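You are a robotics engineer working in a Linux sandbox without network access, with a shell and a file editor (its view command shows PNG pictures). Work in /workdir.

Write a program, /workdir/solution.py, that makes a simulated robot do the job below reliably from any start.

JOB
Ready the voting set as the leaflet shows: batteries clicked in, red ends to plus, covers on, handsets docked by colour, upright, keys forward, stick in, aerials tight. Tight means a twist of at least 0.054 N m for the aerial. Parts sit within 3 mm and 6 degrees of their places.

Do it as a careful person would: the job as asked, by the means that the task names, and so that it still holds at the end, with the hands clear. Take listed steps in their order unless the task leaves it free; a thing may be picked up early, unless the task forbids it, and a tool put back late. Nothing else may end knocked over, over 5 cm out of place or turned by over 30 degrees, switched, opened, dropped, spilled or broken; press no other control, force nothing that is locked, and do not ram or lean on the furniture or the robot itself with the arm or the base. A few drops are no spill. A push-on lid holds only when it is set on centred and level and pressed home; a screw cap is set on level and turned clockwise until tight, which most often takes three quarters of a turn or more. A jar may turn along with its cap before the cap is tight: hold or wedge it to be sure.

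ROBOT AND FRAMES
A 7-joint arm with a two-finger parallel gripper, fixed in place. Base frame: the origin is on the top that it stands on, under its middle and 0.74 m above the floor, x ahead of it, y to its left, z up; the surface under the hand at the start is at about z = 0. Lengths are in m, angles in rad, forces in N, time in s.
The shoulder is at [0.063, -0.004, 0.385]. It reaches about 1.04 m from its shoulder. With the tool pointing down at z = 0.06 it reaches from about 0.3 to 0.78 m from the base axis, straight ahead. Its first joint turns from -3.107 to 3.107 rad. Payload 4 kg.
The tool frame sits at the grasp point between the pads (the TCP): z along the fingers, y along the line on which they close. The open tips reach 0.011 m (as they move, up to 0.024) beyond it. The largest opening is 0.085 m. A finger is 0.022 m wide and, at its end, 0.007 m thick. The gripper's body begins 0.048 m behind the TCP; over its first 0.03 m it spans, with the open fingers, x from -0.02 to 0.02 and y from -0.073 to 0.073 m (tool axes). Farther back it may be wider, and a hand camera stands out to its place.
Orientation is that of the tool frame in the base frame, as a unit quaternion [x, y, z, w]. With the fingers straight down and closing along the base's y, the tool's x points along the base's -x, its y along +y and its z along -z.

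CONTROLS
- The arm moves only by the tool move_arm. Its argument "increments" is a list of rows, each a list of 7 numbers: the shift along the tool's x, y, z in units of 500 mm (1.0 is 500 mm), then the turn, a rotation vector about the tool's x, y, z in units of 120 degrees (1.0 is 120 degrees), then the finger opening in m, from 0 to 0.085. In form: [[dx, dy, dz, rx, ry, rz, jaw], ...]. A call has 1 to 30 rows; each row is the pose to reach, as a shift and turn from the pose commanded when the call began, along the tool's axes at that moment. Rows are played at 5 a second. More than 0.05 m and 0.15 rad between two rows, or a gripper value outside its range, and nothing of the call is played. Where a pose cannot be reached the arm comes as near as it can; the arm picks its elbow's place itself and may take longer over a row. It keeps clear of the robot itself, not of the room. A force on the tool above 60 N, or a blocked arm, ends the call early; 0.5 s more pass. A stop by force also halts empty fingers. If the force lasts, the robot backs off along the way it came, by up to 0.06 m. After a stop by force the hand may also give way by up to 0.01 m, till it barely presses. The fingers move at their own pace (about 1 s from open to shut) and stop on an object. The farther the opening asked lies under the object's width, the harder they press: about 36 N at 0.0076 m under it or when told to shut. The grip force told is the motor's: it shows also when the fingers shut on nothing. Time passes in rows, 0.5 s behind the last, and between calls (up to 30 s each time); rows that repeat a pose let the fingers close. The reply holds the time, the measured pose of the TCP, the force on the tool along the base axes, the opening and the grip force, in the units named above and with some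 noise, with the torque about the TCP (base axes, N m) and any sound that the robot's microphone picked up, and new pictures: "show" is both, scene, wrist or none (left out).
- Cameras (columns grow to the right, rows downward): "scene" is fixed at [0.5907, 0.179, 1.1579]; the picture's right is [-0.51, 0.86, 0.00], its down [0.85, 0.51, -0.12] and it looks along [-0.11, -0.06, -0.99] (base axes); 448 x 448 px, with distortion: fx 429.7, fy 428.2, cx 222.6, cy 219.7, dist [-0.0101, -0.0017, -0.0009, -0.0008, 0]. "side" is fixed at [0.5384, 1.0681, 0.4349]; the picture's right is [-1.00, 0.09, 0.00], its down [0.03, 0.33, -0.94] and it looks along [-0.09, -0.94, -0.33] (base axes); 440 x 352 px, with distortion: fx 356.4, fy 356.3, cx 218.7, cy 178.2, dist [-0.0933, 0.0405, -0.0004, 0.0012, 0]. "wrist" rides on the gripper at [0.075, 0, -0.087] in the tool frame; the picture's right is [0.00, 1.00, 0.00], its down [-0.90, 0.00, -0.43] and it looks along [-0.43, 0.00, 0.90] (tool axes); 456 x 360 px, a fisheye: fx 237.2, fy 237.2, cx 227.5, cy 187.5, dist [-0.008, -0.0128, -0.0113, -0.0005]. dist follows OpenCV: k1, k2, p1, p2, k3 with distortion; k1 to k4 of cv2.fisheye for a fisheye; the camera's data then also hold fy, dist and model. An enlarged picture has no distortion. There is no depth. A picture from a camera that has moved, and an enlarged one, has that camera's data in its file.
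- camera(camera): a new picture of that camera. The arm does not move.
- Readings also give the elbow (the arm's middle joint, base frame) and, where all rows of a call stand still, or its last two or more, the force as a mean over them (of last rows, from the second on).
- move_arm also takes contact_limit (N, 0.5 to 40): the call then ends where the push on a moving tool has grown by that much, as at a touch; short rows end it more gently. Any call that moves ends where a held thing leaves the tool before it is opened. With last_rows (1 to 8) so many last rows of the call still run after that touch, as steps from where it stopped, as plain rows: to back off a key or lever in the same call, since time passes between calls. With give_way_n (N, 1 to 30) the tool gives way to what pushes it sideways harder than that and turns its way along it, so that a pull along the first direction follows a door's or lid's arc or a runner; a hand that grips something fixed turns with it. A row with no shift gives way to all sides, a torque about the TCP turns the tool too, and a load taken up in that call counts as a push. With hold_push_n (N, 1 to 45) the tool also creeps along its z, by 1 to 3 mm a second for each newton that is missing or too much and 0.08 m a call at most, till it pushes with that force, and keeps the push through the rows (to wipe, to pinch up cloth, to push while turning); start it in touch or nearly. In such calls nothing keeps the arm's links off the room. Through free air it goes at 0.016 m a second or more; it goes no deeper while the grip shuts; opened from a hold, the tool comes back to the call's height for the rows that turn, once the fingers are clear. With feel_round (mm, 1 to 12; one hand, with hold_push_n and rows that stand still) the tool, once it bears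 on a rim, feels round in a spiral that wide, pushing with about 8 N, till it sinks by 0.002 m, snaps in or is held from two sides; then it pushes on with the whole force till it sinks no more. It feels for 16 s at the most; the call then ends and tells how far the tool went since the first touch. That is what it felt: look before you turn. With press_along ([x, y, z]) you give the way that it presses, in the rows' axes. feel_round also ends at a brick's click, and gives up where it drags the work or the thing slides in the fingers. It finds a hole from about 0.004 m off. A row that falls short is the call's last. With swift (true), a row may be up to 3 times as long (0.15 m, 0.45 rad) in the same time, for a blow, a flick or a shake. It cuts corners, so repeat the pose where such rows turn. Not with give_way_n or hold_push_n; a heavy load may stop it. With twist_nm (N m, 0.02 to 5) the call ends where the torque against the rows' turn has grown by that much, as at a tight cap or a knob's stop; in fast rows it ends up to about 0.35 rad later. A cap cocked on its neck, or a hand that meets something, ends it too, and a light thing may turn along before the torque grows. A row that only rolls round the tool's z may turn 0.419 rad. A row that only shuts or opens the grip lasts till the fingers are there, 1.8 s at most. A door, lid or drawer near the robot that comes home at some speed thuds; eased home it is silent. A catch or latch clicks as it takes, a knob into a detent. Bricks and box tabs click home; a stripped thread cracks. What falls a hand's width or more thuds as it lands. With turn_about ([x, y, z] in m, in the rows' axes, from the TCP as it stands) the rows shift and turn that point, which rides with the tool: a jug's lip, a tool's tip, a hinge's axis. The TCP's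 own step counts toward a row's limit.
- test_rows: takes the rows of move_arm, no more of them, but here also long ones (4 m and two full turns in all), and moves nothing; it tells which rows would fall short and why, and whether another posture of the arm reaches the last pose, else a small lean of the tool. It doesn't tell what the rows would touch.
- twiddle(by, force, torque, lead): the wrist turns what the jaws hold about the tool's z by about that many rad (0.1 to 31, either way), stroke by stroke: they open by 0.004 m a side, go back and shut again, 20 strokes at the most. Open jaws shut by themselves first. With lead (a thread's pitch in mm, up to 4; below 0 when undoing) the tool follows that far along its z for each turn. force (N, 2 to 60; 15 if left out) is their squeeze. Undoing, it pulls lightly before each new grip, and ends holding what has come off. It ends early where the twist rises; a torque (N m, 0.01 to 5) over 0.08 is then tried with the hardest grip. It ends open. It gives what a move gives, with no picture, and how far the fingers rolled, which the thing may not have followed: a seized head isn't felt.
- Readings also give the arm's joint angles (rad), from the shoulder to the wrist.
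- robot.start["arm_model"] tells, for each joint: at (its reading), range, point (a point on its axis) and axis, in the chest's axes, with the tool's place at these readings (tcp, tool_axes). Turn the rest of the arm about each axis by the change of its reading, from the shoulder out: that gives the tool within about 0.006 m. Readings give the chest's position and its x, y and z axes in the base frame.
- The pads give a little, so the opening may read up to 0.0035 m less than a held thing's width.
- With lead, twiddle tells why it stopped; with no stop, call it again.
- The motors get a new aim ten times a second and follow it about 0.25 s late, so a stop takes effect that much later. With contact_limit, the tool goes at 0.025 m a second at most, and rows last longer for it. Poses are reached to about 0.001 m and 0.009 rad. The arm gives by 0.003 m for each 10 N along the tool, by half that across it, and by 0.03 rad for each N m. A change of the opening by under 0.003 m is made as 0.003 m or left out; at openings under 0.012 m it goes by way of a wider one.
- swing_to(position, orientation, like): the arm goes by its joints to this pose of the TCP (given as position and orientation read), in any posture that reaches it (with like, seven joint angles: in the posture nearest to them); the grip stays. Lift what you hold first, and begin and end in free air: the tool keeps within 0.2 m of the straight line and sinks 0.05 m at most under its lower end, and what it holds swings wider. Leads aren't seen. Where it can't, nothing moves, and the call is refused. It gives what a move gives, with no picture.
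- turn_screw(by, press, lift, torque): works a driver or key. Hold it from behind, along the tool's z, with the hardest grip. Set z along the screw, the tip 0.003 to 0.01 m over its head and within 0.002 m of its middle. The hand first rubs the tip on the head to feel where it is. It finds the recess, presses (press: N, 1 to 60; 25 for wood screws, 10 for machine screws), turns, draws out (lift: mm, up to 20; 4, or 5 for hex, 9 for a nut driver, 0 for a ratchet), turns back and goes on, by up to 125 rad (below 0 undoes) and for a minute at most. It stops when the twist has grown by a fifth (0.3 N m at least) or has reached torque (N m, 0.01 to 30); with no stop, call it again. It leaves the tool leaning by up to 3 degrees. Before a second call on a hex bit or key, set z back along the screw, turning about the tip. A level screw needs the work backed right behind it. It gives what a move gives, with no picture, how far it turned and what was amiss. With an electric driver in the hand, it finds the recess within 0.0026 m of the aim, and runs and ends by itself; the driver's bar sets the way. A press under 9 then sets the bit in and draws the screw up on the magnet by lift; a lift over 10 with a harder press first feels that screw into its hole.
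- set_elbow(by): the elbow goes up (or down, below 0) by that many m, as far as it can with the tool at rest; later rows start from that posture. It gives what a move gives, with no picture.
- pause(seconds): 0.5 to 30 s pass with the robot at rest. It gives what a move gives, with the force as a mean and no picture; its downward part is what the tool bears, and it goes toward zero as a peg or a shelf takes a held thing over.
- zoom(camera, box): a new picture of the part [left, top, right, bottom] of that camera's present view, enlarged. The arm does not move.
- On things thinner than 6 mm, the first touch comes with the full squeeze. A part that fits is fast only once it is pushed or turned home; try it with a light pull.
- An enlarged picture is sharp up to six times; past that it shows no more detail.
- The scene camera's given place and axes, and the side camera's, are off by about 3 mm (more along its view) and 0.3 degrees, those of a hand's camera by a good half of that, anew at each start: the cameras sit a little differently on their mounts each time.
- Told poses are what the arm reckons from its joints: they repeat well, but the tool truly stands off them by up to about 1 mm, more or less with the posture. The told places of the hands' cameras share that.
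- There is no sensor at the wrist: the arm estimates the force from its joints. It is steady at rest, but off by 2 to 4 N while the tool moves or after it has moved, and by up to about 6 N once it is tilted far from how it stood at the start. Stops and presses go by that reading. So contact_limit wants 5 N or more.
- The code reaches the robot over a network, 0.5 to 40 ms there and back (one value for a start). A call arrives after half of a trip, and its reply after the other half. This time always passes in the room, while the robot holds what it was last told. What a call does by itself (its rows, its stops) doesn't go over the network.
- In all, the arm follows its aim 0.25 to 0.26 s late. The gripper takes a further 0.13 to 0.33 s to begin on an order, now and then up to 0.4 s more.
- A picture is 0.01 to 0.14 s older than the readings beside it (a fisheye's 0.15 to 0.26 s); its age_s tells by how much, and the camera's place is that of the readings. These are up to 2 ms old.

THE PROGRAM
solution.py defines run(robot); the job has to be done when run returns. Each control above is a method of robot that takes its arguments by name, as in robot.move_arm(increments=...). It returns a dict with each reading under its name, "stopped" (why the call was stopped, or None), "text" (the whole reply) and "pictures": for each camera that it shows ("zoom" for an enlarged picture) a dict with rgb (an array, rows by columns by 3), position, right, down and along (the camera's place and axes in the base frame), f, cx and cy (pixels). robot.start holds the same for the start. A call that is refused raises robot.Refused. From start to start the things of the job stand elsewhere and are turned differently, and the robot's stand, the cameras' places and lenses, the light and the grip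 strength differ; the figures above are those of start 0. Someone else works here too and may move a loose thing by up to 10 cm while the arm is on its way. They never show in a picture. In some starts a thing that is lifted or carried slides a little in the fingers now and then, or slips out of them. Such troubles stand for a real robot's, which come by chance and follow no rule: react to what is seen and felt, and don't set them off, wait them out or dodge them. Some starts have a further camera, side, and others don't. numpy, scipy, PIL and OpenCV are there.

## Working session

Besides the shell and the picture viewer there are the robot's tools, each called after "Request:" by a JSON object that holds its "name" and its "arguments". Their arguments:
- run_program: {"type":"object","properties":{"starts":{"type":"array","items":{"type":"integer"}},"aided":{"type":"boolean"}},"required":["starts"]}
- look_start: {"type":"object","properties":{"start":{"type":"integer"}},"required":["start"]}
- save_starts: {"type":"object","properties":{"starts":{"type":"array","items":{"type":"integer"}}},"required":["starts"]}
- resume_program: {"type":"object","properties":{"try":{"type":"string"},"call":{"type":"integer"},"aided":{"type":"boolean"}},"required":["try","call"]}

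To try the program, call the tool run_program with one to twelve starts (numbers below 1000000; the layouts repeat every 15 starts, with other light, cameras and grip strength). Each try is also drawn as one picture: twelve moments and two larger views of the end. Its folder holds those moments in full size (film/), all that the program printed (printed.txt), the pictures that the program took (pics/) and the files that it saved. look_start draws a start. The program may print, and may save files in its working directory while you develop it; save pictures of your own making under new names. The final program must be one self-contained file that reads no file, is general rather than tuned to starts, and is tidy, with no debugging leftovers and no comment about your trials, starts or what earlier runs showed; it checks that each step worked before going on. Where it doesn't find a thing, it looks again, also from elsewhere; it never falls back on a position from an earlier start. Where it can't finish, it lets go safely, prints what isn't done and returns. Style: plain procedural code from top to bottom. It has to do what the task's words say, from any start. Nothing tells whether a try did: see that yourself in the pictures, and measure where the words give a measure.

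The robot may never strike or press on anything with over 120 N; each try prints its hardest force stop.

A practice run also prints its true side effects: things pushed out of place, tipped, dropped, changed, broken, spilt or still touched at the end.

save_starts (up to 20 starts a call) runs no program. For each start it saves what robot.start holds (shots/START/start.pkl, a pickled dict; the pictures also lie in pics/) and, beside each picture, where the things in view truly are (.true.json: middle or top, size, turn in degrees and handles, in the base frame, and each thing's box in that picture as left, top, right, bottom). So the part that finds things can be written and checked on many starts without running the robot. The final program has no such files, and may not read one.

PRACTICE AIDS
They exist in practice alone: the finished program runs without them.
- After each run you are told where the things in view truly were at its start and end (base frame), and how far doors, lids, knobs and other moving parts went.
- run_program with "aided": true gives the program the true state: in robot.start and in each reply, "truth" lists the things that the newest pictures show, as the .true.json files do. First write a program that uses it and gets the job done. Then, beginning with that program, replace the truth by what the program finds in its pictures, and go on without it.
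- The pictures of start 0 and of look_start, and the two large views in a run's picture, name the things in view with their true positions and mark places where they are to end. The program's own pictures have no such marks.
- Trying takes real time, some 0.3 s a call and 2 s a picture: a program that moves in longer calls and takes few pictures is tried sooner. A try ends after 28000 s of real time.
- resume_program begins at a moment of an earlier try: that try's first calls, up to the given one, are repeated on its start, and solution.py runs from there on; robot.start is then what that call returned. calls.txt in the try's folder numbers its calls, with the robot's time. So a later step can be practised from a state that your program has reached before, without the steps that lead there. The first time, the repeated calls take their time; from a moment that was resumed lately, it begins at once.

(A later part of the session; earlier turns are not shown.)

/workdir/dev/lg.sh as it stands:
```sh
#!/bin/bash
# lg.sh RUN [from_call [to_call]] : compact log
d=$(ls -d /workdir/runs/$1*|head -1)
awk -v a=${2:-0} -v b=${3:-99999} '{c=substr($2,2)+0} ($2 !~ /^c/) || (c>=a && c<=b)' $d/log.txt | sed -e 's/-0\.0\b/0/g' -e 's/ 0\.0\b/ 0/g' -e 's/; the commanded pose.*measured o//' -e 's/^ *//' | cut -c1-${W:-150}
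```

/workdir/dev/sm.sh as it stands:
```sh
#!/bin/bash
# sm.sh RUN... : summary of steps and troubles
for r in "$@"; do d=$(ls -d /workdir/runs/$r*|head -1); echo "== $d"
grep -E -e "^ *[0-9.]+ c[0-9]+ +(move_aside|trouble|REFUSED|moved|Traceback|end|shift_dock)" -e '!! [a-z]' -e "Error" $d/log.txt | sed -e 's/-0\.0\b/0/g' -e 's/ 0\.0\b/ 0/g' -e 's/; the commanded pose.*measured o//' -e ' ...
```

Request:
{"name": "run_program", "arguments": {"starts": [100,101,102,103,104,105,106,107,108,109,110,111]}}

```text
start 100: the program ran to its end; ended at 1523 s after 1077 calls; force stops 0; side effects: none; picture: runs/046_start100/film.png
truly, at the start (base frame, m): voting dock middle [0.38, -0.117, 0.027], turned -116.0 degrees; blue voting handset middle [0.229, 0.023, 0.012], turned -22.0 degrees; green voting handset middle [0.099, -0.201, 0.012], turned -114.0 degrees; orange voting handset middle [0.293, 0.122, 0.012], turned 108.0 degrees; battery middle [0.422, 0.089, 0.007], turned -31.0 degrees; battery middle [0.397, 0.37, 0.007], turned -179.0 degrees; blue battery cover middle [0.69, 0.236, 0.006], turned -137.0 degrees; battery middle [0.413, 0.27, 0.007], turned 168.0 degrees; battery middle [0.566, 0.385, 0.007], turned -23.0 degrees; green battery cover middle [0.509, 0.067, 0.006], turned -149.0 degrees; battery middle [0.609, 0.037, 0.007], turned -48.0 degrees; battery middle [0.603, 0.159, 0.007], turned 162.0 degrees; orange battery cover middle [0.7, 0.109, 0.006], turned 161.0 degrees; aerial middle [0.25, -0.304, 0.05], turned -129.0 degrees; aerial middle [0.187, -0.382, 0.05], turned -129.0 degrees; receiver stick middle [0.219, -0.343, 0.035], turned -129.0 degrees
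truly, at the end (base frame, m): voting dock middle [0.381, -0.117, 0.027], turned -116.0 degrees; blue voting handset middle [0.402, -0.038, 0.083], turned -27.0 degrees; green voting handset middle [0.366, -0.111, 0.083], turned -26.0 degrees; orange voting handset middle [0.332, -0.183, 0.083], turned -26.0 degrees; battery middle [0.371, -0.103, 0.086], turned 63.0 degrees; battery middle [0.328, -0.191, 0.086], turned 61.0 degrees; blue battery cover middle [0.407, -0.04, 0.086], turned 130.0 degrees; battery middle [0.336, -0.175, 0.086], turned -95.0 degrees; battery middle [0.363, -0.119, 0.086], turned 64.0 degrees; green battery cover middle [0.372, -0.113, 0.086], turned 68.0 degrees; battery middle [0.398, -0.046, 0.086], turned 64.0 degrees; battery middle [0.406, -0.03, 0.086], turned -116.0 degrees; orange battery cover middle [0.337, -0.185, 0.086], turned -29.0 degrees; aerial middle [0.469, -0.03, 0.091], turned -116.0 degrees; aerial middle [0.367, -0.241, 0.091], turned -113.0 degrees; receiver stick middle [0.399, -0.17, 0.058], turned -115.0 degrees
docking the orange handset: the orange handset slipped out of the fingers
docking the green handset: the green handset slipped out of the fingers
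The voting set is ready.

start 101: the program ran to its end; ended at 1393 s after 998 calls; force stops 0; side effects: none; picture: runs/046_start101/film.png
truly, at the start (base frame, m): voting dock middle [0.513, 0.015, 0.027], turned -144.0 degrees; blue voting handset middle [0.341, 0.106, 0.012], turned 122.0 degrees; green voting handset middle [0.229, -0.002, 0.012], turned -124.0 degrees; orange voting handset middle [0.391, 0.317, 0.012], turned -71.0 degrees; battery middle [0.466, 0.229, 0.007], turned 37.0 degrees; battery middle [0.482, 0.176, 0.007], turned -102.0 degrees; blue battery cover middle [0.782, 0.361, 0.006], turned 90.0 degrees; battery middle [0.752, 0.174, 0.007], turned 28.0 degrees; battery middle [0.565, 0.459, 0.007], turned 34.0 degrees; green battery cover middle [0.616, 0.196, 0.006], turned -45.0 degrees; battery middle [0.805, 0.15, 0.007], turned 35.0 degrees; battery middle [0.513, 0.35, 0.007], turned 136.0 degrees; orange battery cover middle [0.695, 0.244, 0.006], turned -114.0 degrees; aerial middle [0.364, -0.109, 0.05], turned -103.0 degrees; aerial middle [0.342, -0.206, 0.05], turned -103.0 degrees; receiver stick middle [0.353, -0.157, 0.035], turned -103.0 degrees
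truly, at the end (base frame, m): voting dock middle [0.513, 0.014, 0.027], turned -144.0 degrees; blue voting handset middle [0.569, 0.075, 0.083], turned -55.0 degrees; green voting handset middle [0.504, 0.027, 0.083], turned -54.0 degrees; orange voting handset middle [0.439, -0.019, 0.083], turned -54.0 degrees; battery middle [0.432, -0.025, 0.086], turned 35.0 degrees; blue battery cover middle [0.572, 0.07, 0.086], turned -139.0 degrees; battery middle [0.497, 0.022, 0.086], turned -144.0 degrees; battery middle [0.577, 0.079, 0.086], turned -145.0 degrees; green battery cover middle [0.508, 0.022, 0.086], turned -17.0 degrees; battery middle [0.562, 0.069, 0.086], turned 35.0 degrees; battery middle [0.512, 0.032, 0.086], turned -144.0 degrees; orange battery cover middle [0.443, -0.024, 0.086], turned -56.0 degrees; aerial middle [0.632, 0.048, 0.091], turned -97.0 degrees; aerial middle [0.442, -0.088, 0.091], turned -97.0 degrees; receiver stick middle [0.504, -0.041, 0.058], turned -145.0 degrees; aerial rack middle [0.353, -0.157, 0.011], turned -103.0 degrees
batteries in the orange handset: the battery 2 was not between the fingers
The voting set is ready.

start 102: the program ran to its end; ended at 1391 s after 903 calls; force stops 0; side effects: none; picture: runs/046_start102/film.png
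truly, at the start (base frame, m): voting dock middle [0.443, -0.006, 0.027], turned -135.0 degrees; blue voting handset middle [0.349, 0.077, 0.012], turned -138.0 degrees; green voting handset middle [0.195, 0.046, 0.012], turned -147.0 degrees; orange voting handset middle [0.399, 0.28, 0.012], turned -165.0 degrees; battery middle [0.667, 0.077, 0.007], turned -30.0 degrees; battery middle [0.582, 0.458, 0.007], turned 46.0 degrees; blue battery cover middle [0.777, 0.407, 0.006], turned -102.0 degrees; battery middle [0.836, 0.181, 0.007], turned 166.0 degrees; battery middle [0.609, 0.241, 0.007], turned 46.0 degrees; green battery cover middle [0.607, 0.153, 0.006], turned -110.0 degrees; battery middle [0.478, 0.2, 0.007], turned 0.0 degrees; battery middle [0.42, 0.156, 0.007], turned 16.0 degrees; orange battery cover middle [0.715, 0.189, 0.006], turned -111.0 degrees; aerial middle [0.324, -0.181, 0.05], turned -152.0 degrees; aerial middle [0.235, -0.228, 0.05], turned -152.0 degrees; receiver stick middle [0.28, -0.204, 0.035], turned -152.0 degrees
truly, at the end (base frame, m): voting dock middle [0.443, -0.006, 0.027], turned -135.0 degrees; blue voting handset middle [0.349, 0.077, 0.012], turned -138.0 degrees; green voting handset middle [0.296, -0.369, 0.012], turned 179.0 degrees; orange voting handset middle [0.405, 0.281, 0.012], turned -165.0 degrees; battery middle [0.293, -0.36, 0.012], turned 179.0 degrees; battery middle [0.293, -0.378, 0.012], turned 180.0 degrees; blue battery cover middle [0.777, 0.407, 0.006], turned -102.0 degrees; battery middle [0.836, 0.181, 0.007], turned 166.0 degrees; battery middle [0.514, 0.398, 0.007], turned 179.0 degrees; green battery cover middle [0.607, 0.153, 0.006], turned -110.0 degrees; battery middle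 [0.399, 0.288, 0.012], turned -165.0 degrees; battery middle [0.404, 0.271, 0.012], turned -165.0 degrees; orange battery cover middle [0.715, 0.189, 0.006], turned -111.0 degrees; aerial middle [0.324, -0.181, 0.05], turned -152.0 degrees; aerial middle [0.235, -0.228, 0.05], turned -152.0 degrees; receiver stick middle [0.28, -0.204, 0.035], turned -152.0 degrees
batteries in the green handset: the battery 1 did not click in
batteries in the green handset: the battery 4 does not go in
batteries in the green handset: the battery 4 did not come to rest as planned
batteries in the green handset: the battery 4 did not click in
batteries in the green handset: the battery 4 did not click in
batteries in the green handset: the battery 4 was not between the fingers
batteries in the green handset: the battery 3 was not between the fingers
batteries in the green handset: the battery 6 was not between the fingers
batteries in the green handset: the battery 6 did not click in
batteries in the green handset: the battery 6 did not click in
batteries in the green handset: the battery 6 was not between the fingers
batteries in the green handset: the battery 6 was not between the fingers
Not done: batteries in the green handset; batteries in the blue handset; the orange cover; the green cover; the blue cover; bringing the dock within reach; docking the orange handset; docking the green handset; docking the blue handset; the stick; the left aerial; the right aerial

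start 103: the program ran to its end; ended at 1529 s after 1141 calls; force stops 0; side effects: none; picture: runs/046_start103/film.png
truly, at the start (base frame, m): voting dock middle [0.399, -0.008, 0.027], turned -150.0 degrees; blue voting handset middle [0.31, 0.113, 0.012], turned -133.0 degrees; green voting handset middle [0.17, 0.138, 0.012], turned -168.0 degrees; orange voting handset middle [0.344, 0.262, 0.012], turned -124.0 degrees; battery middle [0.792, 0.236, 0.007], turned 143.0 degrees; battery middle [0.29, 0.378, 0.007], turned -164.0 degrees; blue battery cover middle [0.686, 0.462, 0.006], turned 157.0 degrees; battery middle [0.478, 0.426, 0.007], turned -88.0 degrees; battery middle [0.699, 0.091, 0.007], turned -159.0 degrees; green battery cover middle [0.535, 0.182, 0.006], turned -94.0 degrees; battery middle [0.723, 0.17, 0.007], turned 41.0 degrees; battery middle [0.263, 0.182, 0.007], turned 150.0 degrees; orange battery cover middle [0.621, 0.126, 0.006], turned -150.0 degrees; aerial middle [0.27, -0.168, 0.05], turned -165.0 degrees; aerial middle [0.173, -0.194, 0.05], turned -165.0 degrees; receiver stick middle [0.221, -0.181, 0.035], turned -165.0 degrees
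truly, at the end (base frame, m): voting dock middle [0.399, -0.008, 0.027], turned -150.0 degrees; blue voting handset middle [0.46, 0.045, 0.083], turned -63.0 degrees; green voting handset middle [0.391, 0.005, 0.083], turned -62.0 degrees; orange voting handset middle [0.321, -0.034, 0.083], turned -61.0 degrees; battery middle [0.468, 0.049, 0.086], turned -150.0 degrees; battery middle [0.329, -0.03, 0.086], turned -150.0 degrees; blue battery cover middle [0.463, 0.04, 0.086], turned -75.0 degrees; battery middle [0.314, -0.039, 0.086], turned -109.0 degrees; battery middle [0.383, 0.0, 0.086], turned 30.0 degrees; green battery cover middle [0.394, 0.0, 0.086], turned 124.0 degrees; battery middle [0.399, 0.009, 0.086], turned -150.0 degrees; battery middle [0.453, 0.04, 0.086], turned -150.0 degrees; orange battery cover middle [0.324, -0.039, 0.086], turned -146.0 degrees; aerial middle [0.319, -0.103, 0.091], turned -147.0 degrees; aerial middle [0.521, 0.014, 0.091], turned -56.0 degrees; receiver stick middle [0.384, -0.063, 0.058], turned -149.0 degrees
The voting set is ready.

start 104: the program ran to its end; ended at 1631 s after 1191 calls; force stops 0; side effects: none; picture: runs/046_start104/film.png
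truly, at the start (base frame, m): voting dock middle [0.384, -0.075, 0.027], turned -134.0 degrees; blue voting handset middle [0.21, 0.012, 0.012], turned 124.0 degrees; green voting handset middle [0.129, -0.153, 0.012], turned -111.0 degrees; orange voting handset middle [0.326, 0.179, 0.012], turned -55.0 degrees; battery middle [0.656, 0.323, 0.007], turned -11.0 degrees; battery middle [0.69, 0.022, 0.007], turned -74.0 degrees; blue battery cover middle [0.838, 0.204, 0.006], turned -168.0 degrees; battery middle [0.419, 0.372, 0.007], turned 34.0 degrees; battery middle [0.533, 0.021, 0.007], turned -54.0 degrees; green battery cover middle [0.606, 0.073, 0.006], turned -145.0 degrees; battery middle [0.502, 0.359, 0.007], turned -161.0 degrees; battery middle [0.489, 0.442, 0.007], turned 12.0 degrees; orange battery cover middle [0.639, 0.199, 0.006], turned -68.0 degrees; aerial middle [0.291, -0.25, 0.05], turned -169.0 degrees; aerial middle [0.193, -0.27, 0.05], turned -169.0 degrees; receiver stick middle [0.242, -0.26, 0.035], turned -169.0 degrees
truly, at the end (base frame, m): voting dock middle [0.384, -0.075, 0.027], turned -134.0 degrees; blue voting handset middle [0.428, -0.005, 0.083], turned -44.0 degrees; green voting handset middle [0.372, -0.064, 0.083], turned -44.0 degrees; orange voting handset middle [0.316, -0.122, 0.083], turned -44.0 degrees; battery middle [0.379, -0.058, 0.086], turned 45.0 degrees; battery middle [0.422, -0.012, 0.086], turned -134.0 degrees; blue battery cover middle [0.432, -0.01, 0.086], turned -94.0 degrees; battery middle [0.31, -0.128, 0.086], turned -128.0 degrees; battery middle [0.434, 0.001, 0.086], turned -134.0 degrees; green battery cover middle [0.377, -0.068, 0.086], turned 115.0 degrees; battery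 middle [0.323, -0.115, 0.086], turned -133.0 degrees; battery middle [0.367, -0.071, 0.086], turned 46.0 degrees; orange battery cover middle [0.32, -0.126, 0.086], turned -95.0 degrees; aerial middle [0.333, -0.188, 0.091], turned -131.0 degrees; aerial middle [0.495, -0.02, 0.091], turned -132.0 degrees; receiver stick middle [0.385, -0.131, 0.058], turned -134.0 degrees
batteries in the green handset: the battery 5 slipped out of the fingers
the stick: the stick cannot be brought to its place in this grip
the stick: the stick does not show clearly
the stick: the stick did not come to rest as planned
The voting set is ready.

start 105: the program ran to its end; ended at 1608 s after 1144 calls; force stops 0; side effects: none; picture: runs/046_start105/film.png
truly, at the start (base frame, m): voting dock middle [0.385, -0.044, 0.027], turned -134.0 degrees; blue voting handset middle [0.234, 0.08, 0.012], turned 129.0 degrees; green voting handset middle [0.123, -0.135, 0.012], turned -114.0 degrees; orange voting handset middle [0.316, 0.168, 0.012], turned 9.0 degrees; battery middle [0.668, 0.247, 0.007], turned -132.0 degrees; battery middle [0.626, 0.201, 0.007], turned 114.0 degrees; blue battery cover middle [0.815, 0.184, 0.006], turned -168.0 degrees; battery middle [0.557, 0.448, 0.007], turned -89.0 degrees; battery middle [0.425, 0.395, 0.007], turned 67.0 degrees; green battery cover middle [0.536, 0.131, 0.006], turned -140.0 degrees; battery middle [0.53, -0.037, 0.007], turned -110.0 degrees; battery middle [0.391, 0.286, 0.007], turned 140.0 degrees; orange battery cover middle [0.612, 0.069, 0.006], turned -119.0 degrees; aerial middle [0.231, -0.161, 0.05], turned -127.0 degrees; aerial middle [0.171, -0.241, 0.05], turned -127.0 degrees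; receiver stick middle [0.201, -0.201, 0.035], turned -127.0 degrees
truly, at the end (base frame, m): voting dock middle [0.385, -0.044, 0.027], turned -134.0 degrees; blue voting handset middle [0.429, 0.025, 0.083], turned -44.0 degrees; green voting handset middle [0.374, -0.033, 0.083], turned -44.0 degrees; orange voting handset middle [0.319, -0.09, 0.083], turned -44.0 degrees; battery middle [0.435, 0.031, 0.086], turned 28.0 degrees; battery middle [0.368, -0.04, 0.086], turned 44.0 degrees; blue battery cover middle [0.433, 0.021, 0.086], turned -25.0 degrees; battery middle [0.381, -0.027, 0.086], turned -132.0 degrees; battery middle [0.325, -0.084, 0.086], turned 45.0 degrees; green battery cover middle [0.378, -0.037, 0.086], turned 73.0 degrees; battery middle [0.423, 0.018, 0.086], turned 46.0 degrees; battery middle [0.313, -0.097, 0.086], turned 45.0 degrees; orange battery cover middle [0.323, -0.094, 0.086], turned 110.0 degrees; aerial middle [0.496, 0.011, 0.091], turned -102.0 degrees; aerial middle [0.334, -0.157, 0.091], turned -87.0 degrees; receiver stick middle [0.386, -0.1, 0.058], turned -135.0 degrees
the blue cover: the blue cover was not between the fingers
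docking the green handset: the green handset slipped out of the fingers
docking the green handset: the green handset slipped out of the fingers
The voting set is ready.

start 106: the program ran to its end; ended at 1543 s after 1142 calls; force stops 0; side effects: none; picture: runs/046_start106/film.png
truly, at the start (base frame, m): voting dock middle [0.399, -0.06, 0.027], turned -134.0 degrees; blue voting handset middle [0.269, -0.001, 0.012], turned -154.0 degrees; green voting handset middle [0.153, -0.148, 0.012], turned -149.0 degrees; orange voting handset middle [0.387, 0.119, 0.012], turned -135.0 degrees; battery middle [0.555, 0.467, 0.007], turned -142.0 degrees; battery middle [0.454, 0.382, 0.007], turned -83.0 degrees; blue battery cover middle [0.749, 0.225, 0.006], turned -170.0 degrees; battery middle [0.314, 0.141, 0.007], turned -59.0 degrees; battery middle [0.678, 0.363, 0.007], turned -31.0 degrees; green battery cover middle [0.609, 0.044, 0.006], turned -156.0 degrees; battery middle [0.696, -0.046, 0.007], turned -13.0 degrees; battery middle [0.21, 0.076, 0.007], turned -137.0 degrees; orange battery cover middle [0.71, 0.122, 0.006], turned -117.0 degrees; aerial middle [0.254, -0.221, 0.05], turned -128.0 degrees; aerial middle [0.192, -0.3, 0.05], turned -128.0 degrees; receiver stick middle [0.223, -0.26, 0.035], turned -128.0 degrees
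truly, at the end (base frame, m): voting dock middle [0.399, -0.059, 0.027], turned -134.0 degrees; blue voting handset middle [0.444, 0.009, 0.083], turned -45.0 degrees; green voting handset middle [0.388, -0.048, 0.083], turned -44.0 degrees; orange voting handset middle [0.332, -0.106, 0.083], turned -45.0 degrees; battery middle [0.394, -0.042, 0.086], turned -134.0 degrees; battery middle [0.339, -0.1, 0.086], turned -134.0 degrees; blue battery cover middle [0.448, 0.005, 0.086], turned -113.0 degrees; battery middle [0.326, -0.113, 0.086], turned 46.0 degrees; battery middle [0.382, -0.055, 0.086], turned 46.0 degrees; green battery cover middle [0.392, -0.052, 0.086], turned -100.0 degrees; battery middle [0.438, 0.003, 0.086], turned 46.0 degrees; battery middle [0.451, 0.015, 0.086], turned 46.0 degrees; orange battery cover middle [0.336, -0.11, 0.086], turned 29.0 degrees; aerial middle [0.51, -0.004, 0.091], turned -85.0 degrees; aerial middle [0.347, -0.172, 0.091], turned -86.0 degrees; receiver stick middle [0.4, -0.116, 0.058], turned -137.0 degrees
docking the orange handset: the orange handset slipped out of the fingers
docking the green handset: the green handset slipped out of the fingers
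The voting set is ready.

start 107: the program ran to its end; ended at 1495 s after 1096 calls; force stops 0; side effects: none; picture: runs/046_start107/film.png
truly, at the start (base frame, m): voting dock middle [0.488, 0.038, 0.027], turned 28.0 degrees; blue voting handset middle [0.361, 0.136, 0.012], turned -140.0 degrees; green voting handset middle [0.216, 0.164, 0.012], turned -106.0 degrees; orange voting handset middle [0.472, 0.241, 0.012], turned -141.0 degrees; battery middle [0.466, 0.362, 0.007], turned -128.0 degrees; battery middle [0.874, 0.329, 0.007], turned -164.0 degrees; blue battery cover middle [0.65, 0.304, 0.006], turned 24.0 degrees; battery middle [0.601, 0.499, 0.007], turned -92.0 degrees; battery middle [0.665, 0.144, 0.007], turned -131.0 degrees; green battery cover middle [0.599, 0.212, 0.006], turned -66.0 degrees; battery middle [0.345, 0.359, 0.007], turned 101.0 degrees; battery middle [0.29, 0.256, 0.007], turned 75.0 degrees; orange battery cover middle [0.788, 0.218, 0.006], turned -139.0 degrees; aerial middle [0.4, -0.14, 0.05], turned -154.0 degrees; aerial middle [0.311, -0.184, 0.05], turned -154.0 degrees; receiver stick middle [0.356, -0.162, 0.035], turned -154.0 degrees
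truly, at the end (base frame, m): voting dock middle [0.488, 0.038, 0.027], turned 28.0 degrees; blue voting handset middle [0.424, -0.013, 0.083], turned 118.0 degrees; green voting handset middle [0.496, 0.024, 0.083], turned 118.0 degrees; orange voting handset middle [0.565, 0.062, 0.083], turned 118.0 degrees; battery middle [0.573, 0.067, 0.086], turned -152.0 degrees; battery middle [0.416, -0.017, 0.086], turned -153.0 degrees; blue battery cover middle [0.421, -0.008, 0.086], turned -146.0 degrees; battery middle [0.432, -0.009, 0.086], turned 60.0 degrees; battery middle [0.488, 0.02, 0.086], turned 29.0 degrees; green battery cover middle [0.493, 0.03, 0.086], turned 121.0 degrees; battery middle [0.557, 0.059, 0.086], turned 29.0 degrees; battery middle [0.504, 0.029, 0.086], turned -153.0 degrees; orange battery cover middle [0.563, 0.068, 0.086], turned 123.0 degrees; aerial middle [0.571, 0.131, 0.091], turned -104.0 degrees; aerial middle [0.365, 0.02, 0.091], turned -150.0 degrees; receiver stick middle [0.504, 0.092, 0.058], turned 29.0 degrees
The voting set is ready.

start 108: the program ran to its end; ended at 1590 s after 1124 calls; force stops 0; side effects: none; picture: runs/046_start108/film.png
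truly, at the start (base frame, m): voting dock middle [0.46, -0.028, 0.027], turned 35.0 degrees; blue voting handset middle [0.286, 0.04, 0.012], turned -74.0 degrees; green voting handset middle [0.183, -0.053, 0.012], turned -132.0 degrees; orange voting handset middle [0.386, 0.138, 0.012], turned -62.0 degrees; battery middle [0.602, 0.069, 0.007], turned -54.0 degrees; battery middle [0.455, 0.403, 0.007], turned 177.0 degrees; blue battery cover middle [0.784, 0.194, 0.006], turned 87.0 degrees; battery middle [0.35, 0.273, 0.007], turned -50.0 degrees; battery middle [0.547, 0.393, 0.007], turned -178.0 degrees; green battery cover middle [0.562, 0.154, 0.006], turned -116.0 degrees; battery middle [0.428, 0.283, 0.007], turned -141.0 degrees; battery middle [0.679, 0.175, 0.007], turned -170.0 degrees; orange battery cover middle [0.734, 0.29, 0.006], turned 79.0 degrees; aerial middle [0.238, -0.186, 0.05], turned -124.0 degrees; aerial middle [0.183, -0.269, 0.05], turned -124.0 degrees; receiver stick middle [0.211, -0.228, 0.035], turned -124.0 degrees
truly, at the end (base frame, m): voting dock middle [0.459, -0.028, 0.027], turned 35.0 degrees; blue voting handset middle [0.403, -0.087, 0.083], turned 122.0 degrees; green voting handset middle [0.469, -0.041, 0.083], turned 122.0 degrees; orange voting handset middle [0.534, 0.005, 0.083], turned 125.0 degrees; battery middle [0.41, -0.082, 0.086], turned -145.0 degrees; battery middle [0.476, -0.035, 0.086], turned -145.0 degrees; blue battery cover middle [0.399, -0.082, 0.086], turned -100.0 degrees; battery middle [0.541, 0.011, 0.086], turned -147.0 degrees; battery middle [0.395, -0.092, 0.086], turned -146.0 degrees; green battery cover middle [0.465, -0.036, 0.086], turned 143.0 degrees; battery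 middle [0.526, 0.0, 0.086], turned 37.0 degrees; battery middle [0.461, -0.046, 0.086], turned 35.0 degrees; orange battery cover middle [0.53, 0.01, 0.086], turned -49.0 degrees; aerial middle [0.339, -0.06, 0.091], turned -55.0 degrees; aerial middle [0.53, 0.074, 0.091], turned -97.0 degrees; receiver stick middle [0.469, 0.028, 0.058], turned 35.0 degrees
docking the green handset: the green handset slipped out of the fingers
docking the green handset: the green handset slipped out of the fingers
The voting set is ready.

start 109: the program ran to its end; ended at 1681 s after 1233 calls; force stops 0; side effects: none; picture: runs/046_start109/film.png
truly, at the start (base frame, m): voting dock middle [0.67, -0.14, 0.027], turned 134.0 degrees; blue voting handset middle [0.638, -0.263, 0.012], turned -44.0 degrees; green voting handset middle [0.544, -0.407, 0.012], turned -73.0 degrees; orange voting handset middle [0.475, -0.172, 0.012], turned 84.0 degrees; battery middle [0.289, -0.13, 0.007], turned -24.0 degrees; battery middle [0.364, 0.082, 0.007], turned -159.0 degrees; blue battery cover middle [0.313, 0.182, 0.006], turned -68.0 degrees; battery middle [0.366, -0.305, 0.007], turned 141.0 degrees; battery middle [0.195, -0.189, 0.007], turned 106.0 degrees; green battery cover middle [0.481, 0.056, 0.006], turned 74.0 degrees; battery middle [0.507, -0.039, 0.007], turned 106.0 degrees; battery middle [0.387, 0.22, 0.007], turned -104.0 degrees; orange battery cover middle [0.477, 0.197, 0.006], turned -14.0 degrees; aerial middle [0.746, -0.32, 0.05], turned -45.0 degrees; aerial middle [0.817, -0.39, 0.05], turned -45.0 degrees; receiver stick middle [0.781, -0.355, 0.035], turned -45.0 degrees
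truly, at the end (base frame, m): voting dock middle [0.67, -0.14, 0.027], turned 134.0 degrees; blue voting handset middle [0.737, -0.186, 0.083], turned -136.0 degrees; green voting handset middle [0.682, -0.129, 0.083], turned -137.0 degrees; orange voting handset middle [0.625, -0.071, 0.083], turned -136.0 degrees; battery middle [0.743, -0.193, 0.086], turned 135.0 degrees; battery middle [0.675, -0.123, 0.086], turned -46.0 degrees; blue battery cover middle [0.733, -0.19, 0.086], turned -135.0 degrees; battery middle [0.631, -0.078, 0.086], turned 121.0 degrees; battery middle [0.73, -0.18, 0.086], turned -45.0 degrees; green battery cover middle [0.678, -0.133, 0.086], turned -178.0 degrees; battery middle [0.618, -0.065, 0.086], turned -45.0 degrees; battery middle [0.688, -0.135, 0.086], turned 134.0 degrees; orange battery cover middle [0.621, -0.075, 0.086], turned 111.0 degrees; aerial middle [0.721, -0.253, 0.091], turned 1.0 degrees; aerial middle [0.558, -0.085, 0.091], turned -42.0 degrees; receiver stick middle [0.613, -0.139, 0.058], turned -45.0 degrees
batteries in the orange handset: the battery 4 slipped out of the fingers
batteries in the orange handset: the battery 4 slipped out of the fingers
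batteries in the blue handset: the battery 1 slipped out of the fingers
docking the green handset: the green handset slipped out of the fingers
docking the blue handset: the blue handset slipped out of the fingers
The voting set is ready.

start 110: the program ran to its end; ended at 1411 s after 1061 calls; force stops 0; side effects: none; picture: runs/046_start110/film.png
truly, at the start (base frame, m): voting dock middle [0.66, -0.171, 0.027], turned -52.0 degrees; blue voting handset middle [0.559, -0.303, 0.012], turned 132.0 degrees; green voting handset middle [0.667, -0.402, 0.012], turned -47.0 degrees; orange voting handset middle [0.456, -0.187, 0.012], turned -45.0 degrees; battery middle [0.29, 0.225, 0.007], turned -123.0 degrees; battery middle [0.453, 0.176, 0.007], turned -18.0 degrees; blue battery cover middle [0.304, 0.128, 0.006], turned 80.0 degrees; battery middle [0.51, 0.042, 0.007], turned -25.0 degrees; battery middle [0.272, -0.124, 0.007], turned -131.0 degrees; green battery cover middle [0.483, -0.038, 0.006], turned -106.0 degrees; battery middle [0.354, -0.204, 0.007], turned -127.0 degrees; battery middle [0.48, -0.325, 0.007], turned 50.0 degrees; orange battery cover middle [0.409, 0.091, 0.006], turned -43.0 degrees; aerial middle [0.72, -0.36, 0.05], turned -41.0 degrees; aerial middle [0.795, -0.426, 0.05], turned -41.0 degrees; receiver stick middle [0.758, -0.393, 0.035], turned -41.0 degrees
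truly, at the end (base frame, m): voting dock middle [0.634, -0.16, 0.027], turned -59.0 degrees; blue voting handset middle [0.58, -0.099, 0.083], turned 31.0 degrees; green voting handset middle [0.621, -0.169, 0.083], turned 29.0 degrees; orange voting handset middle [0.662, -0.238, 0.083], turned 30.0 degrees; battery middle [0.585, -0.107, 0.086], turned 117.0 degrees; battery middle [0.617, -0.161, 0.086], turned -59.0 degrees; blue battery cover middle [0.585, -0.096, 0.086], turned 27.0 degrees; battery middle [0.626, -0.176, 0.086], turned 121.0 degrees; battery middle [0.576, -0.091, 0.086], turned 117.0 degrees; green battery cover middle [0.626, -0.166, 0.086], turned -60.0 degrees; battery middle [0.658, -0.23, 0.086], turned -59.0 degrees; battery middle [0.667, -0.245, 0.086], turned 119.0 degrees; orange battery cover middle [0.667, -0.235, 0.086], turned 118.0 degrees; aerial middle [0.611, -0.038, 0.091], turned -11.0 degrees; aerial middle [0.73, -0.24, 0.091], turned 123.0 degrees; receiver stick middle [0.689, -0.174, 0.058], turned -59.0 degrees
The voting set is ready.

start 111: the program ran to its end; ended at 1543 s after 1138 calls; force stops 0; side effects: none; picture: runs/046_start111/film.png
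truly, at the start (base frame, m): voting dock middle [0.483, 0.014, 0.027], turned -134.0 degrees; blue voting handset middle [0.355, 0.058, 0.012], turned -143.0 degrees; green voting handset middle [0.233, 0.104, 0.012], turned -108.0 degrees; orange voting handset middle [0.449, 0.195, 0.012], turned -129.0 degrees; battery middle [0.693, 0.502, 0.007], turned 173.0 degrees; battery middle [0.67, 0.267, 0.007], turned 67.0 degrees; blue battery cover middle [0.789, 0.3, 0.006], turned -66.0 degrees; battery middle [0.336, 0.212, 0.007], turned -155.0 degrees; battery middle [0.725, 0.09, 0.007], turned 142.0 degrees; green battery cover middle [0.607, 0.185, 0.006], turned 101.0 degrees; battery middle [0.396, 0.386, 0.007], turned -93.0 degrees; battery middle [0.5, 0.347, 0.007], turned 174.0 degrees; orange battery cover middle [0.744, 0.168, 0.006], turned 45.0 degrees; aerial middle [0.314, -0.065, 0.05], turned -128.0 degrees; aerial middle [0.253, -0.144, 0.05], turned -128.0 degrees; receiver stick middle [0.283, -0.104, 0.035], turned -128.0 degrees
truly, at the end (base frame, m): voting dock middle [0.482, 0.014, 0.027], turned -134.0 degrees; blue voting handset middle [0.527, 0.083, 0.083], turned -45.0 degrees; green voting handset middle [0.471, 0.024, 0.083], turned -45.0 degrees; orange voting handset middle [0.417, -0.033, 0.083], turned -44.0 degrees; battery middle [0.533, 0.089, 0.086], turned 46.0 degrees; battery middle [0.478, 0.03, 0.086], turned -134.0 degrees; blue battery cover middle [0.531, 0.079, 0.086], turned -45.0 degrees; battery middle [0.423, -0.027, 0.086], turned -122.0 degrees; battery middle [0.521, 0.076, 0.086], turned 46.0 degrees; green battery cover middle [0.475, 0.02, 0.086], turned 47.0 degrees; battery middle [0.465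, 0.017, 0.086], turned 46.0 degrees; battery middle [0.411, -0.04, 0.086], turned -133.0 degrees; orange battery cover middle [0.421, -0.037, 0.086], turned 128.0 degrees; aerial middle [0.432, -0.1, 0.091], turned -131.0 degrees; aerial middle [0.594, 0.069, 0.091], turned -87.0 degrees; receiver stick middle [0.484, -0.043, 0.058], turned -133.0 degrees
batteries in the green handset: the battery 3 was not between the fingers
The voting set is ready.
```

```bash
cd /workdir/dev; ./sm.sh 046_start102 | cut -c1-160; ./lg.sh 046_start102 105 330 | grep -v "low way\|followed\|take .* fn\|line_up\|let_go" | cut -c1-160 | head -90
```

```text
== /workdir/runs/046_start102
63.3 c40 moved orange handset [10.9 6.4 0 0 0 -1.8]
63.3 c40 moved blue handset [-13.5 -2.5 0 0 0 -0.3]
63.3 c40 moved battery 2 [-6.5 -5.4 0 0 0 -0.2]
107.6 c82 moved battery 2 [5.6 10.1 0 0 0 0.5]
159.3 c130 move_aside green handset list
171.7 c136 moved green handset [-64.0 -14.4 0 0 0 -0.8]
175.2 c140 moved blue handset [12.7 3.9 0 0 0 0.2]
211.4 c170 moved battery 3 [-4.3 3.6 0 0 0 -0.5]
231.2 c185 moved green handset [9.5 5.5 0 0 0 0]
275.7 c217 moved orange cover [5.1 -9.0 0 0 0 -0.1]
275.7 c217 moved green cover [4.8 -10.8 0 0 0 -1.0]
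275.7 c217 moved battery 1 [-5.3 -9.1 0 0 0 0.2]
275.7 c217 moved battery 4 [-0.7 10.2 0 0 0 0]
294.5 c232 moved green handset [-8.9 -4.9 0 0 0 0.3]
328.2 c269 trouble the battery 1 did not click in
411.1 c320 move_aside battery 4 list
419.1 c324 moved orange cover [3.0 3.3 0 0 0 -0.1]
419.1 c324 moved green cover [5.5 0.2 0 0 0 -0.2]
434.2 c338 moved blue handset [-3.7 -2.0 0 0 0 -0.3]
454.2 c352 moved battery 4 [3.0 6.9 0 0 0 -0.5]
488.3 c382 trouble the battery 4 does not go in
502.4 c394 trouble the battery 4 did not come to rest as planned
587.0 c442 trouble the battery 4 did not click in
669.0 c490 trouble the battery 4 did not click in
733.9 c522 move_aside battery 4
733.9 c522 move_aside green handset
778.4 c552 move_aside battery 4 list 0 None
804.2 c569 trouble the battery 4 was not between the fingers
877.7 c604 move_aside battery 3
906.5 c620 trouble the battery 3 was not between the fingers
981.5 c656 move_aside battery 6
998.0 c666 trouble the battery 6 was not between the fingers
1074.9 c713 trouble the battery 6 did not click in
1161.1 c768 trouble the battery 6 did not click in
1224.6 c797 move_aside battery 6
1224.6 c797 move_aside green handset
1230.8 c801 moved green handset [4.4 -0.4 0 0 0 0]
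1257.3 c824 move_aside battery 6 list 0 None
1271.6 c834 trouble the battery 6 was not between the fingers
1333.2 c863 move_aside battery 6
1333.2 c863 move_aside green handset
1368.6 c891 move_aside battery 6 list 0 None
1382.8 c901 trouble the battery 6 was not between the fingers
1391.1 c903 end
137.8 c105    press 0.0444 3.5000
142.3 c111     -> 0.0444
142.3 c111    -> True
144.9 c113   press 0.0385 2
147.1 c116    -> 0.0400
148.3 c117    -> battery 2
148.3 c117   press_home [0.4013, 0.2681, 0.0234] 0.0040
154.6 c124    press 0.0392 47 0.0030
156.8 c127     !!  ['heard: snap'] z 43.0 F [0.5, -0.7, 4.6] w 0
158.3 c129     -> 0.0418
159.3 c130   move_aside green handset list
171.7 c136     moved green handset [-64.0 -14.4 0 0 0 -0.8]
171.7 c137     top lead nan
171.7 c137     locate f012 green handset d [0.2 0 2.0 0 0 0] share 0.85 at [244.9 95.4 13.5 0 0 -147.8]
175.2 c140     moved blue handset [12.7 3.9 0 0 0 0.2]
175.2 c141     top lead nan
175.2 c141     locate f013 green handset d [-0.2 0.5 2.2 0 0 -0.1] share 0.77 at [243.7 94.9 15.7 0 0 -147.6]
183.4 c147     -> {pitch=-0.262 offset=0.000 width=0.050 opening=0.066 cost=0.543 total=0.646}
183.4 c147    set_down [410.0 430.0 11.5 0 0 -120.0]
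190.2 c151      regard f014 green handset d [-0.9 -3.0 0.3 0 -0.4 0.3] share 0.99 at [408.0 431.9 71.8 0 -0.3 -119.4]
190.2 c152      -> [410.0 430.0 11.5 0 0 -120.0]
197.8 c158     press 0.0104 3
199.2 c160      -> 0.0303
200.8 c161      -> green handset
205.6 c166   top lead 0.57
205.6 c166   locate f015 green handset d [3.0 0.2 3.0 0 0 -0.6] share 0.66 at [409.0 427.7 14.5 0 0 -120.6]
211.4 c170    moved battery 3 [-4.3 3.6 0 0 0 -0.5]
211.4 c171    locate f016 battery 3 d [-1.7 -0.4 0.3 0 0 0.4] share 0.66 at [580.7 462.8 7.4 0 0 45.9]
220.5 c178    -> {pitch=0.000 offset=0.000 width=0.014 opening=0.030 cost=0.024 total=0.781}
231.2 c184    regard f017 battery 3 d [0.1 1.6 -0.4 0.2 5.4 0] share 0.31 at [416.8 419.5 82.0 5.8 2.9 -120.1]
231.2 c185    moved green handset [9.5 5.5 0 0 0 0]
231.2 c186    top lead nan
231.2 c186    locate f018 green handset d [0.0 -0.5 0.9 0 0 -0.1] share 0.90 at [408.4 416.9 15.5 0 0 -120.7]
231.2 c186    -> [414.6 409.8 23.5 0 0 -120.7]
231.2 c186   feel_in [413.9 408.5 26.5 -7.4 -4.2 -120.5] 0.0035
239.1 c192    press 0.0474 3.5000
242.7 c197     -> 0.0475
242.7 c197    -> True
245.6 c199   press 0.0423 2
247.8 c202    -> 0.0435
248.9 c203    -> battery 3
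248.9 c203   press_home [0.4168, 0.4128, 0.0269] 0.0040
252.7 c207    press 0.0427 47 0.0030
256.4 c212     !!  ['heard: snap'] z 42.6 F [0.1, -0.4, 5.0] w 0
256.4 c212     -> 0.0426
275.7 c217    moved orange cover [5.1 -9.0 0 0 0 -0.1]
275.7 c217    moved green cover [4.8 -10.8 0 0 0 -1.0]
275.7 c217    moved battery 1 [-5.3 -9.1 0 0 0 0.2]
275.7 c217    moved battery 4 [-0.7 10.2 0 0 0 0]
275.7 c218    locate f019 battery 1 d [-0.7 0.5 0.1 0 0 -0.2] share 0.56 at [663.1 76.5 7.2 0 0 -30.4]
287.0 c227    -> {pitch=0.000 offset=0.000 width=0.014 opening=0.030 cost=0.068 total=0.254}
294.5 c231    regard f020 battery 1 d [3.5 -1.9 -8.8 0.1 7.1 0] share 0.37 at [397.8 420.6 73.8 7.6 3.8 -120.6]
294.5 c232    moved green handset [-8.9 -4.9 0 0 0 0.3]
294.5 c233    top lead 0.78
294.5 c233    locate f021 green handset d [0.1 0.1 1.1 0 0 0] share 0.96 at [411.0 430.0 16.6 0 0 -120.4]
294.5 c233    -> [401.7 432.0 24.6 0 0 -120.4]
294.5 c233   feel_in [401.0 430.8 27.6 -7.4 -4.2 -120.2] 0.0035
300.8 c237    press 0.0494 3.5000
305.3 c243     -> 0.0489
305.3 c243    -> True
308.1 c245   press 0.0446 2
309.6 c247    -> 0.0445
310.9 c248    -> battery 1
310.9 c248   press_home [0.4034, 0.4351, 0.028] 0.0040
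316.4 c254    press 0.0439 47 0.0030
327.3 c268     -> 0.0507
328.2 c269   trouble the battery 1 did not click in
328.2 c269   survey
333.1 c276    fallen f022 battery 1 [410.0 440.5 16.0 -55.8 92.2 -91.2] yaw -120 tilt 92 truth None 1.0s
333.1 c276    overview f023
333.1 c276    examine battery 1
351.2 c284     fallen f024 battery 1 [410.5 435.0 17.6 -47.2 92.7 -85.1] yaw -120 tilt 91 truth None 1.4s
351.2 c284    examine battery 2
364.9 c290     fallen f025 battery 2 [402.1 275.3 15.4 16.8 -120.2 -119.3] yaw -165 tilt 91 truth None 1.3s
364.9 c290    examine battery 3
378.4 c296     fallen f026 battery 3 [419.6 429.9 15.0 50.5 -92.7 -92.7] yaw -123 tilt 90 truth None 1.4s
378.4 c296    examine battery 6
392.0 c302     fallen f027 battery 6 [401.8 287.4 15.0 -15.8 119.2 -119.2] yaw -165 tilt 90 truth None 1.5s
399.1 c307   top lead nan
399.1 c307   locate f028 green handset d [0.1 -5.7 3.6 0 0 1.1] share 0.86 at [416.2 439.1 15.1 0 0 -121.8]
399.1 c307   press_home [0.407, 0.4413, 0.0265] 0.0040
406.5 c314    press 0.0424 47 0.0030
409.5 c318     !!  ['heard: snap'] z 43.4 F [0.7, 1.4, 5.7] w 0
410.2 c319     -> 0.0426
411.1 c320   move_aside battery 4 list
419.1 c324     moved orange cover [3.0 3.3 0 0 0 -0.1]
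419.1 c324     moved green cover [5.5 0.2 0 0 0 -0.2]
419.1 c325     locate f029 battery 4 d [-2.1 0.2 0.1 0 0 0] share 0.56 at [611.3 241.5 7.2 0 0 45.8]
```

```bash
cd /workdir/dev; ls; wc -l p*.py; cat lg.sh rd.sh sm.sh; cat mm.py; cat ld.py
```

```text
a.png
b.png
build.sh
c2.py
calib.py
cmp.py
col.py
drops.py
drops_x.py
dry.py
dt.sh
e.py
e1.py
e2.py
e3.py
e4.py
ed.py
ex1.py
ex10.py
ex11.py
ex2.py
ex3.py
ex4.py
ex5.py
ex6.py
ex7.py
ex8.py
ex9.py
ex_base.py
ex_m.py
final.py
fing.py
he.pkl
layouts.pkl
ld.py
leaf.pkl
lg.sh
m.py
mc.py
mcv.py
mk_layouts.py
mk_states.py
mm.py
mont.py
o1.txt
o2.txt
old1
old_p1.py
old_p3.py
ov.pkl
p1_geometry.py
p2_arm.py
p3_vision.py
p4_space.py
p5_plans.py
p6_looking.py
p6b_fallen.py
p7_handling.py
p8_job.py
r_new.pkl
r_old.pkl
rd.sh
rect.py
slip.sh
slip_x.py
sm.sh
st.py
stages.pkl
stick_cases.pkl
t.py
t1.py
t10.py
t11.py
t12.py
t13.py
t14.py
t2.py
t20.py
t21.py
t3.py
t4.py
t5.py
t6.py
t7.py
t8.py
t9.py
t_a.py
t_all.py
t_bay.py
t_dock.py
t_ev.py
t_fall.py
t_hollow.py
t_hollow2.py
t_leaf.py
t_leaf2.py
t_leaf3.py
t_leaf4.py
t_leaf5.py
t_lv.py
t_plug.py
t_plug2.py
t_plug3.py
t_plug4.py
t_plug5.py
t_press.py
t_rect.py
t_reg.py
t_sharp.py
t_stick.py
t_stud.py
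t_top.py
t_way.py
tail_dev.py
top.py
vt.py
x.py
   200 p1_geometry.py
    79 p2_arm.py
   275 p3_vision.py
   313 p4_space.py
   262 p5_plans.py
   437 p6_looking.py
   291 p6b_fallen.py
   295 p7_handling.py
   353 p8_job.py
  2505 total
#!/bin/bash
# lg.sh RUN [from_call [to_call]] : compact log
d=$(ls -d /workdir/runs/$1*|head -1)
awk -v a=${2:-0} -v b=${3:-99999} '{c=substr($2,2)+0} ($2 !~ /^c/) || (c>=a && c<=b)' $d/log.txt | sed -e 's/-0\.0\b/0/g' -e 's/ 0\.0\b/ 0/g' -e 's/; the commanded pose.*measured o//' -e 's/^ *//' | cut -c1-${W:-150}
#!/bin/bash
# rd.sh RUN from to : readings
d=$(ls -d /workdir/runs/$1*|head -1)
awk -v a=$2 -v b=$3 '{c=substr($2,2)+0} (c>=a && c<=b)' $d/all.txt | cut -d"${D:-q}" -f1
#!/bin/bash
# sm.sh RUN... : summary of steps and troubles
for r in "$@"; do d=$(ls -d /workdir/runs/$r*|head -1); echo "== $d"
grep -E -e "^ *[0-9.]+ c[0-9]+ +(move_aside|trouble|REFUSED|moved|Traceback|end|shift_dock)" -e '!! [a-z]' -e "Error" $d/log.txt | sed -e 's/-0\.0\b/0/g' -e 's/ 0\.0\b/ 0/g' -e 's/; the commanded pose.*measured o//' -e 's/^ *//' -e 's/  */ /g' -e 's/stopped in row [0-9]*: //' | cut -c1-${W:-130}; done
import sys, cv2, os, glob, numpy as np
items = [a.split(':') for a in sys.argv[1:]]
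items = [(r, i) for r, ids in items for i in ids.split(',')]
ims = [cv2.imread(glob.glob(f'/workdir/runs/{r}*')[0] + f'/f{int(i):03d}.jpg') for r, i in items]
n=len(ims); cols = 1 if n==1 else 2 if n<=4 else 3 if n<=9 else 4
size = {1:900,2:560,3:420,4:330}[cols]
rows=(n+cols-1)//cols
out=np.zeros((rows*size,cols*size,3),np.uint8)
for k,(im,(r,i)) in enumerate(zip(ims,items)):
    s=size/max(im.shape[:2]); im=cv2.resize(im,None,fx=s,fy=s,interpolation=cv2.INTER_AREA if s<1 else cv2.INTER_CUBIC)[:size,:size]
    cv2.putText(im,r[-7:]+':'+str(i),(4,18),0,0.6,(0,255,255),2)
    out[k//cols*size:k//cols*size+im.shape[0],k%cols*size:k%cols*size+im.shape[1]]=im
if os.path.exists('a.png'): os.remove('a.png')
cv2.imwrite('a.png',out)
import pickle, sys, numpy as np
sys.path.insert(0, '/workdir/dev')
import final as F
def load(run, call):
    import glob; f = open(glob.glob(f'/workdir/runs/{run}*')[0] + '/states.pkl', 'rb'); best = None
    while True:
        try:
            s = pickle.load(f); c = pickle.load(f)
        except Exception: break
        if c > call: break
        best = s, c
    (b, w), c = best
    F.bot.clear(); F.bot.update(b); F.world.clear(); F.world.update(w)
    return c
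def show(T):
    return "None" if T is None else "[" + " ".join(f"{v:.1f}" for v in np.r_[T[:3, 3] * 1000, F.rotvec(T) / F.DEG]) + "]"
import glob, cv2, os
def fits(run):
    f = open(glob.glob(f'/workdir/runs/{run}*')[0] + '/fits.pkl', 'rb'); out = []
    while True:
        try: out.append(pickle.load(f))
        except Exception: return out
def repic(rec, width=None):
    raw, name, T, gain, tool = rec
    pic = F.prepared(raw, gain); pic['pose'] = raw['pose']
    if width is None: pic['seen'] = raw['seen']
    else: F.hide(pic, F.placed(F.fingers(width), tool), 4)
    return pic
def overlay(pic, layers, T, gamma=1):
    im = np.clip(255 * (pic["image"] / 255) ** gamma * (0.6 + 0.4 * pic["seen"][..., None]), 0, 255).astype(np.uint8)
    for shape, _ in layers:
        s, n, b = F.outline(pic, shape, T)
        for u in F.project(pic, F.apply(T, s)) + n * b[:, None] if len(s) else ():
            cv2.circle(im, tuple(int(v) for v in np.round(np.clip(u, -999, 999) * 8)), 5, (255, 0, 255), -1, cv2.LINE_AA, 3)
    return im
from mont import mont
def view(ims, cols=3, size=420, labels=None):
    if os.path.exists('a.png'): os.remove('a.png')
    mont(ims, 'a.png', cols, size, labels)

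def falls(run):
    f = open(glob.glob(f'/workdir/runs/{run}*')[0] + '/falls.pkl', 'rb')
    while True:
        try: pics, name, spots, state, truth = pickle.load(f)
        except Exception: return
        for pic in pics:
            pic['image'] = pic['image'].astype(np.float32); pic['seen'] = pic['seen'].astype(np.float32)
            pic['hsv'] = cv2.cvtColor(pic['image'] + 3, cv2.COLOR_RGB2HSV); pic['maps'] = {}
        b, w = pickle.loads(state)
        F.bot.clear(); F.bot.update(b); F.world.clear(); F.world.update(w)
        yield pics, name, spots.astype(float), truth
def err(name, T, truth):
    if T is None or truth is None: return "None"
    k = F.world[name]['kind']
    dy = (F.yaw_of(T) / F.DEG - truth['yaw'] + 90) % 180 - 90
    tilt = np.arccos(np.clip(T[2, 2], -1, 1)) / F.DEG if k != 'battery' else np.arcsin(abs(T[2, 0])) / F.DEG
    return '(%5.1f %5.1f %5.1f y%4.0f t%4.0f)' % (*(T[:3, 3] - truth['centre']) * 1000, dy, tilt)
def rawpic(run, name):
    import json
    d = glob.glob(f'/workdir/runs/{run}*')[0] + '/pics/' + name
    raw = json.load(open(d + '.json')); raw['rgb'] = cv2.imread(d + '.png')[..., ::-1].copy()
    return {k: np.array(v) if isinstance(v, list) else v for k, v in raw.items()}
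```

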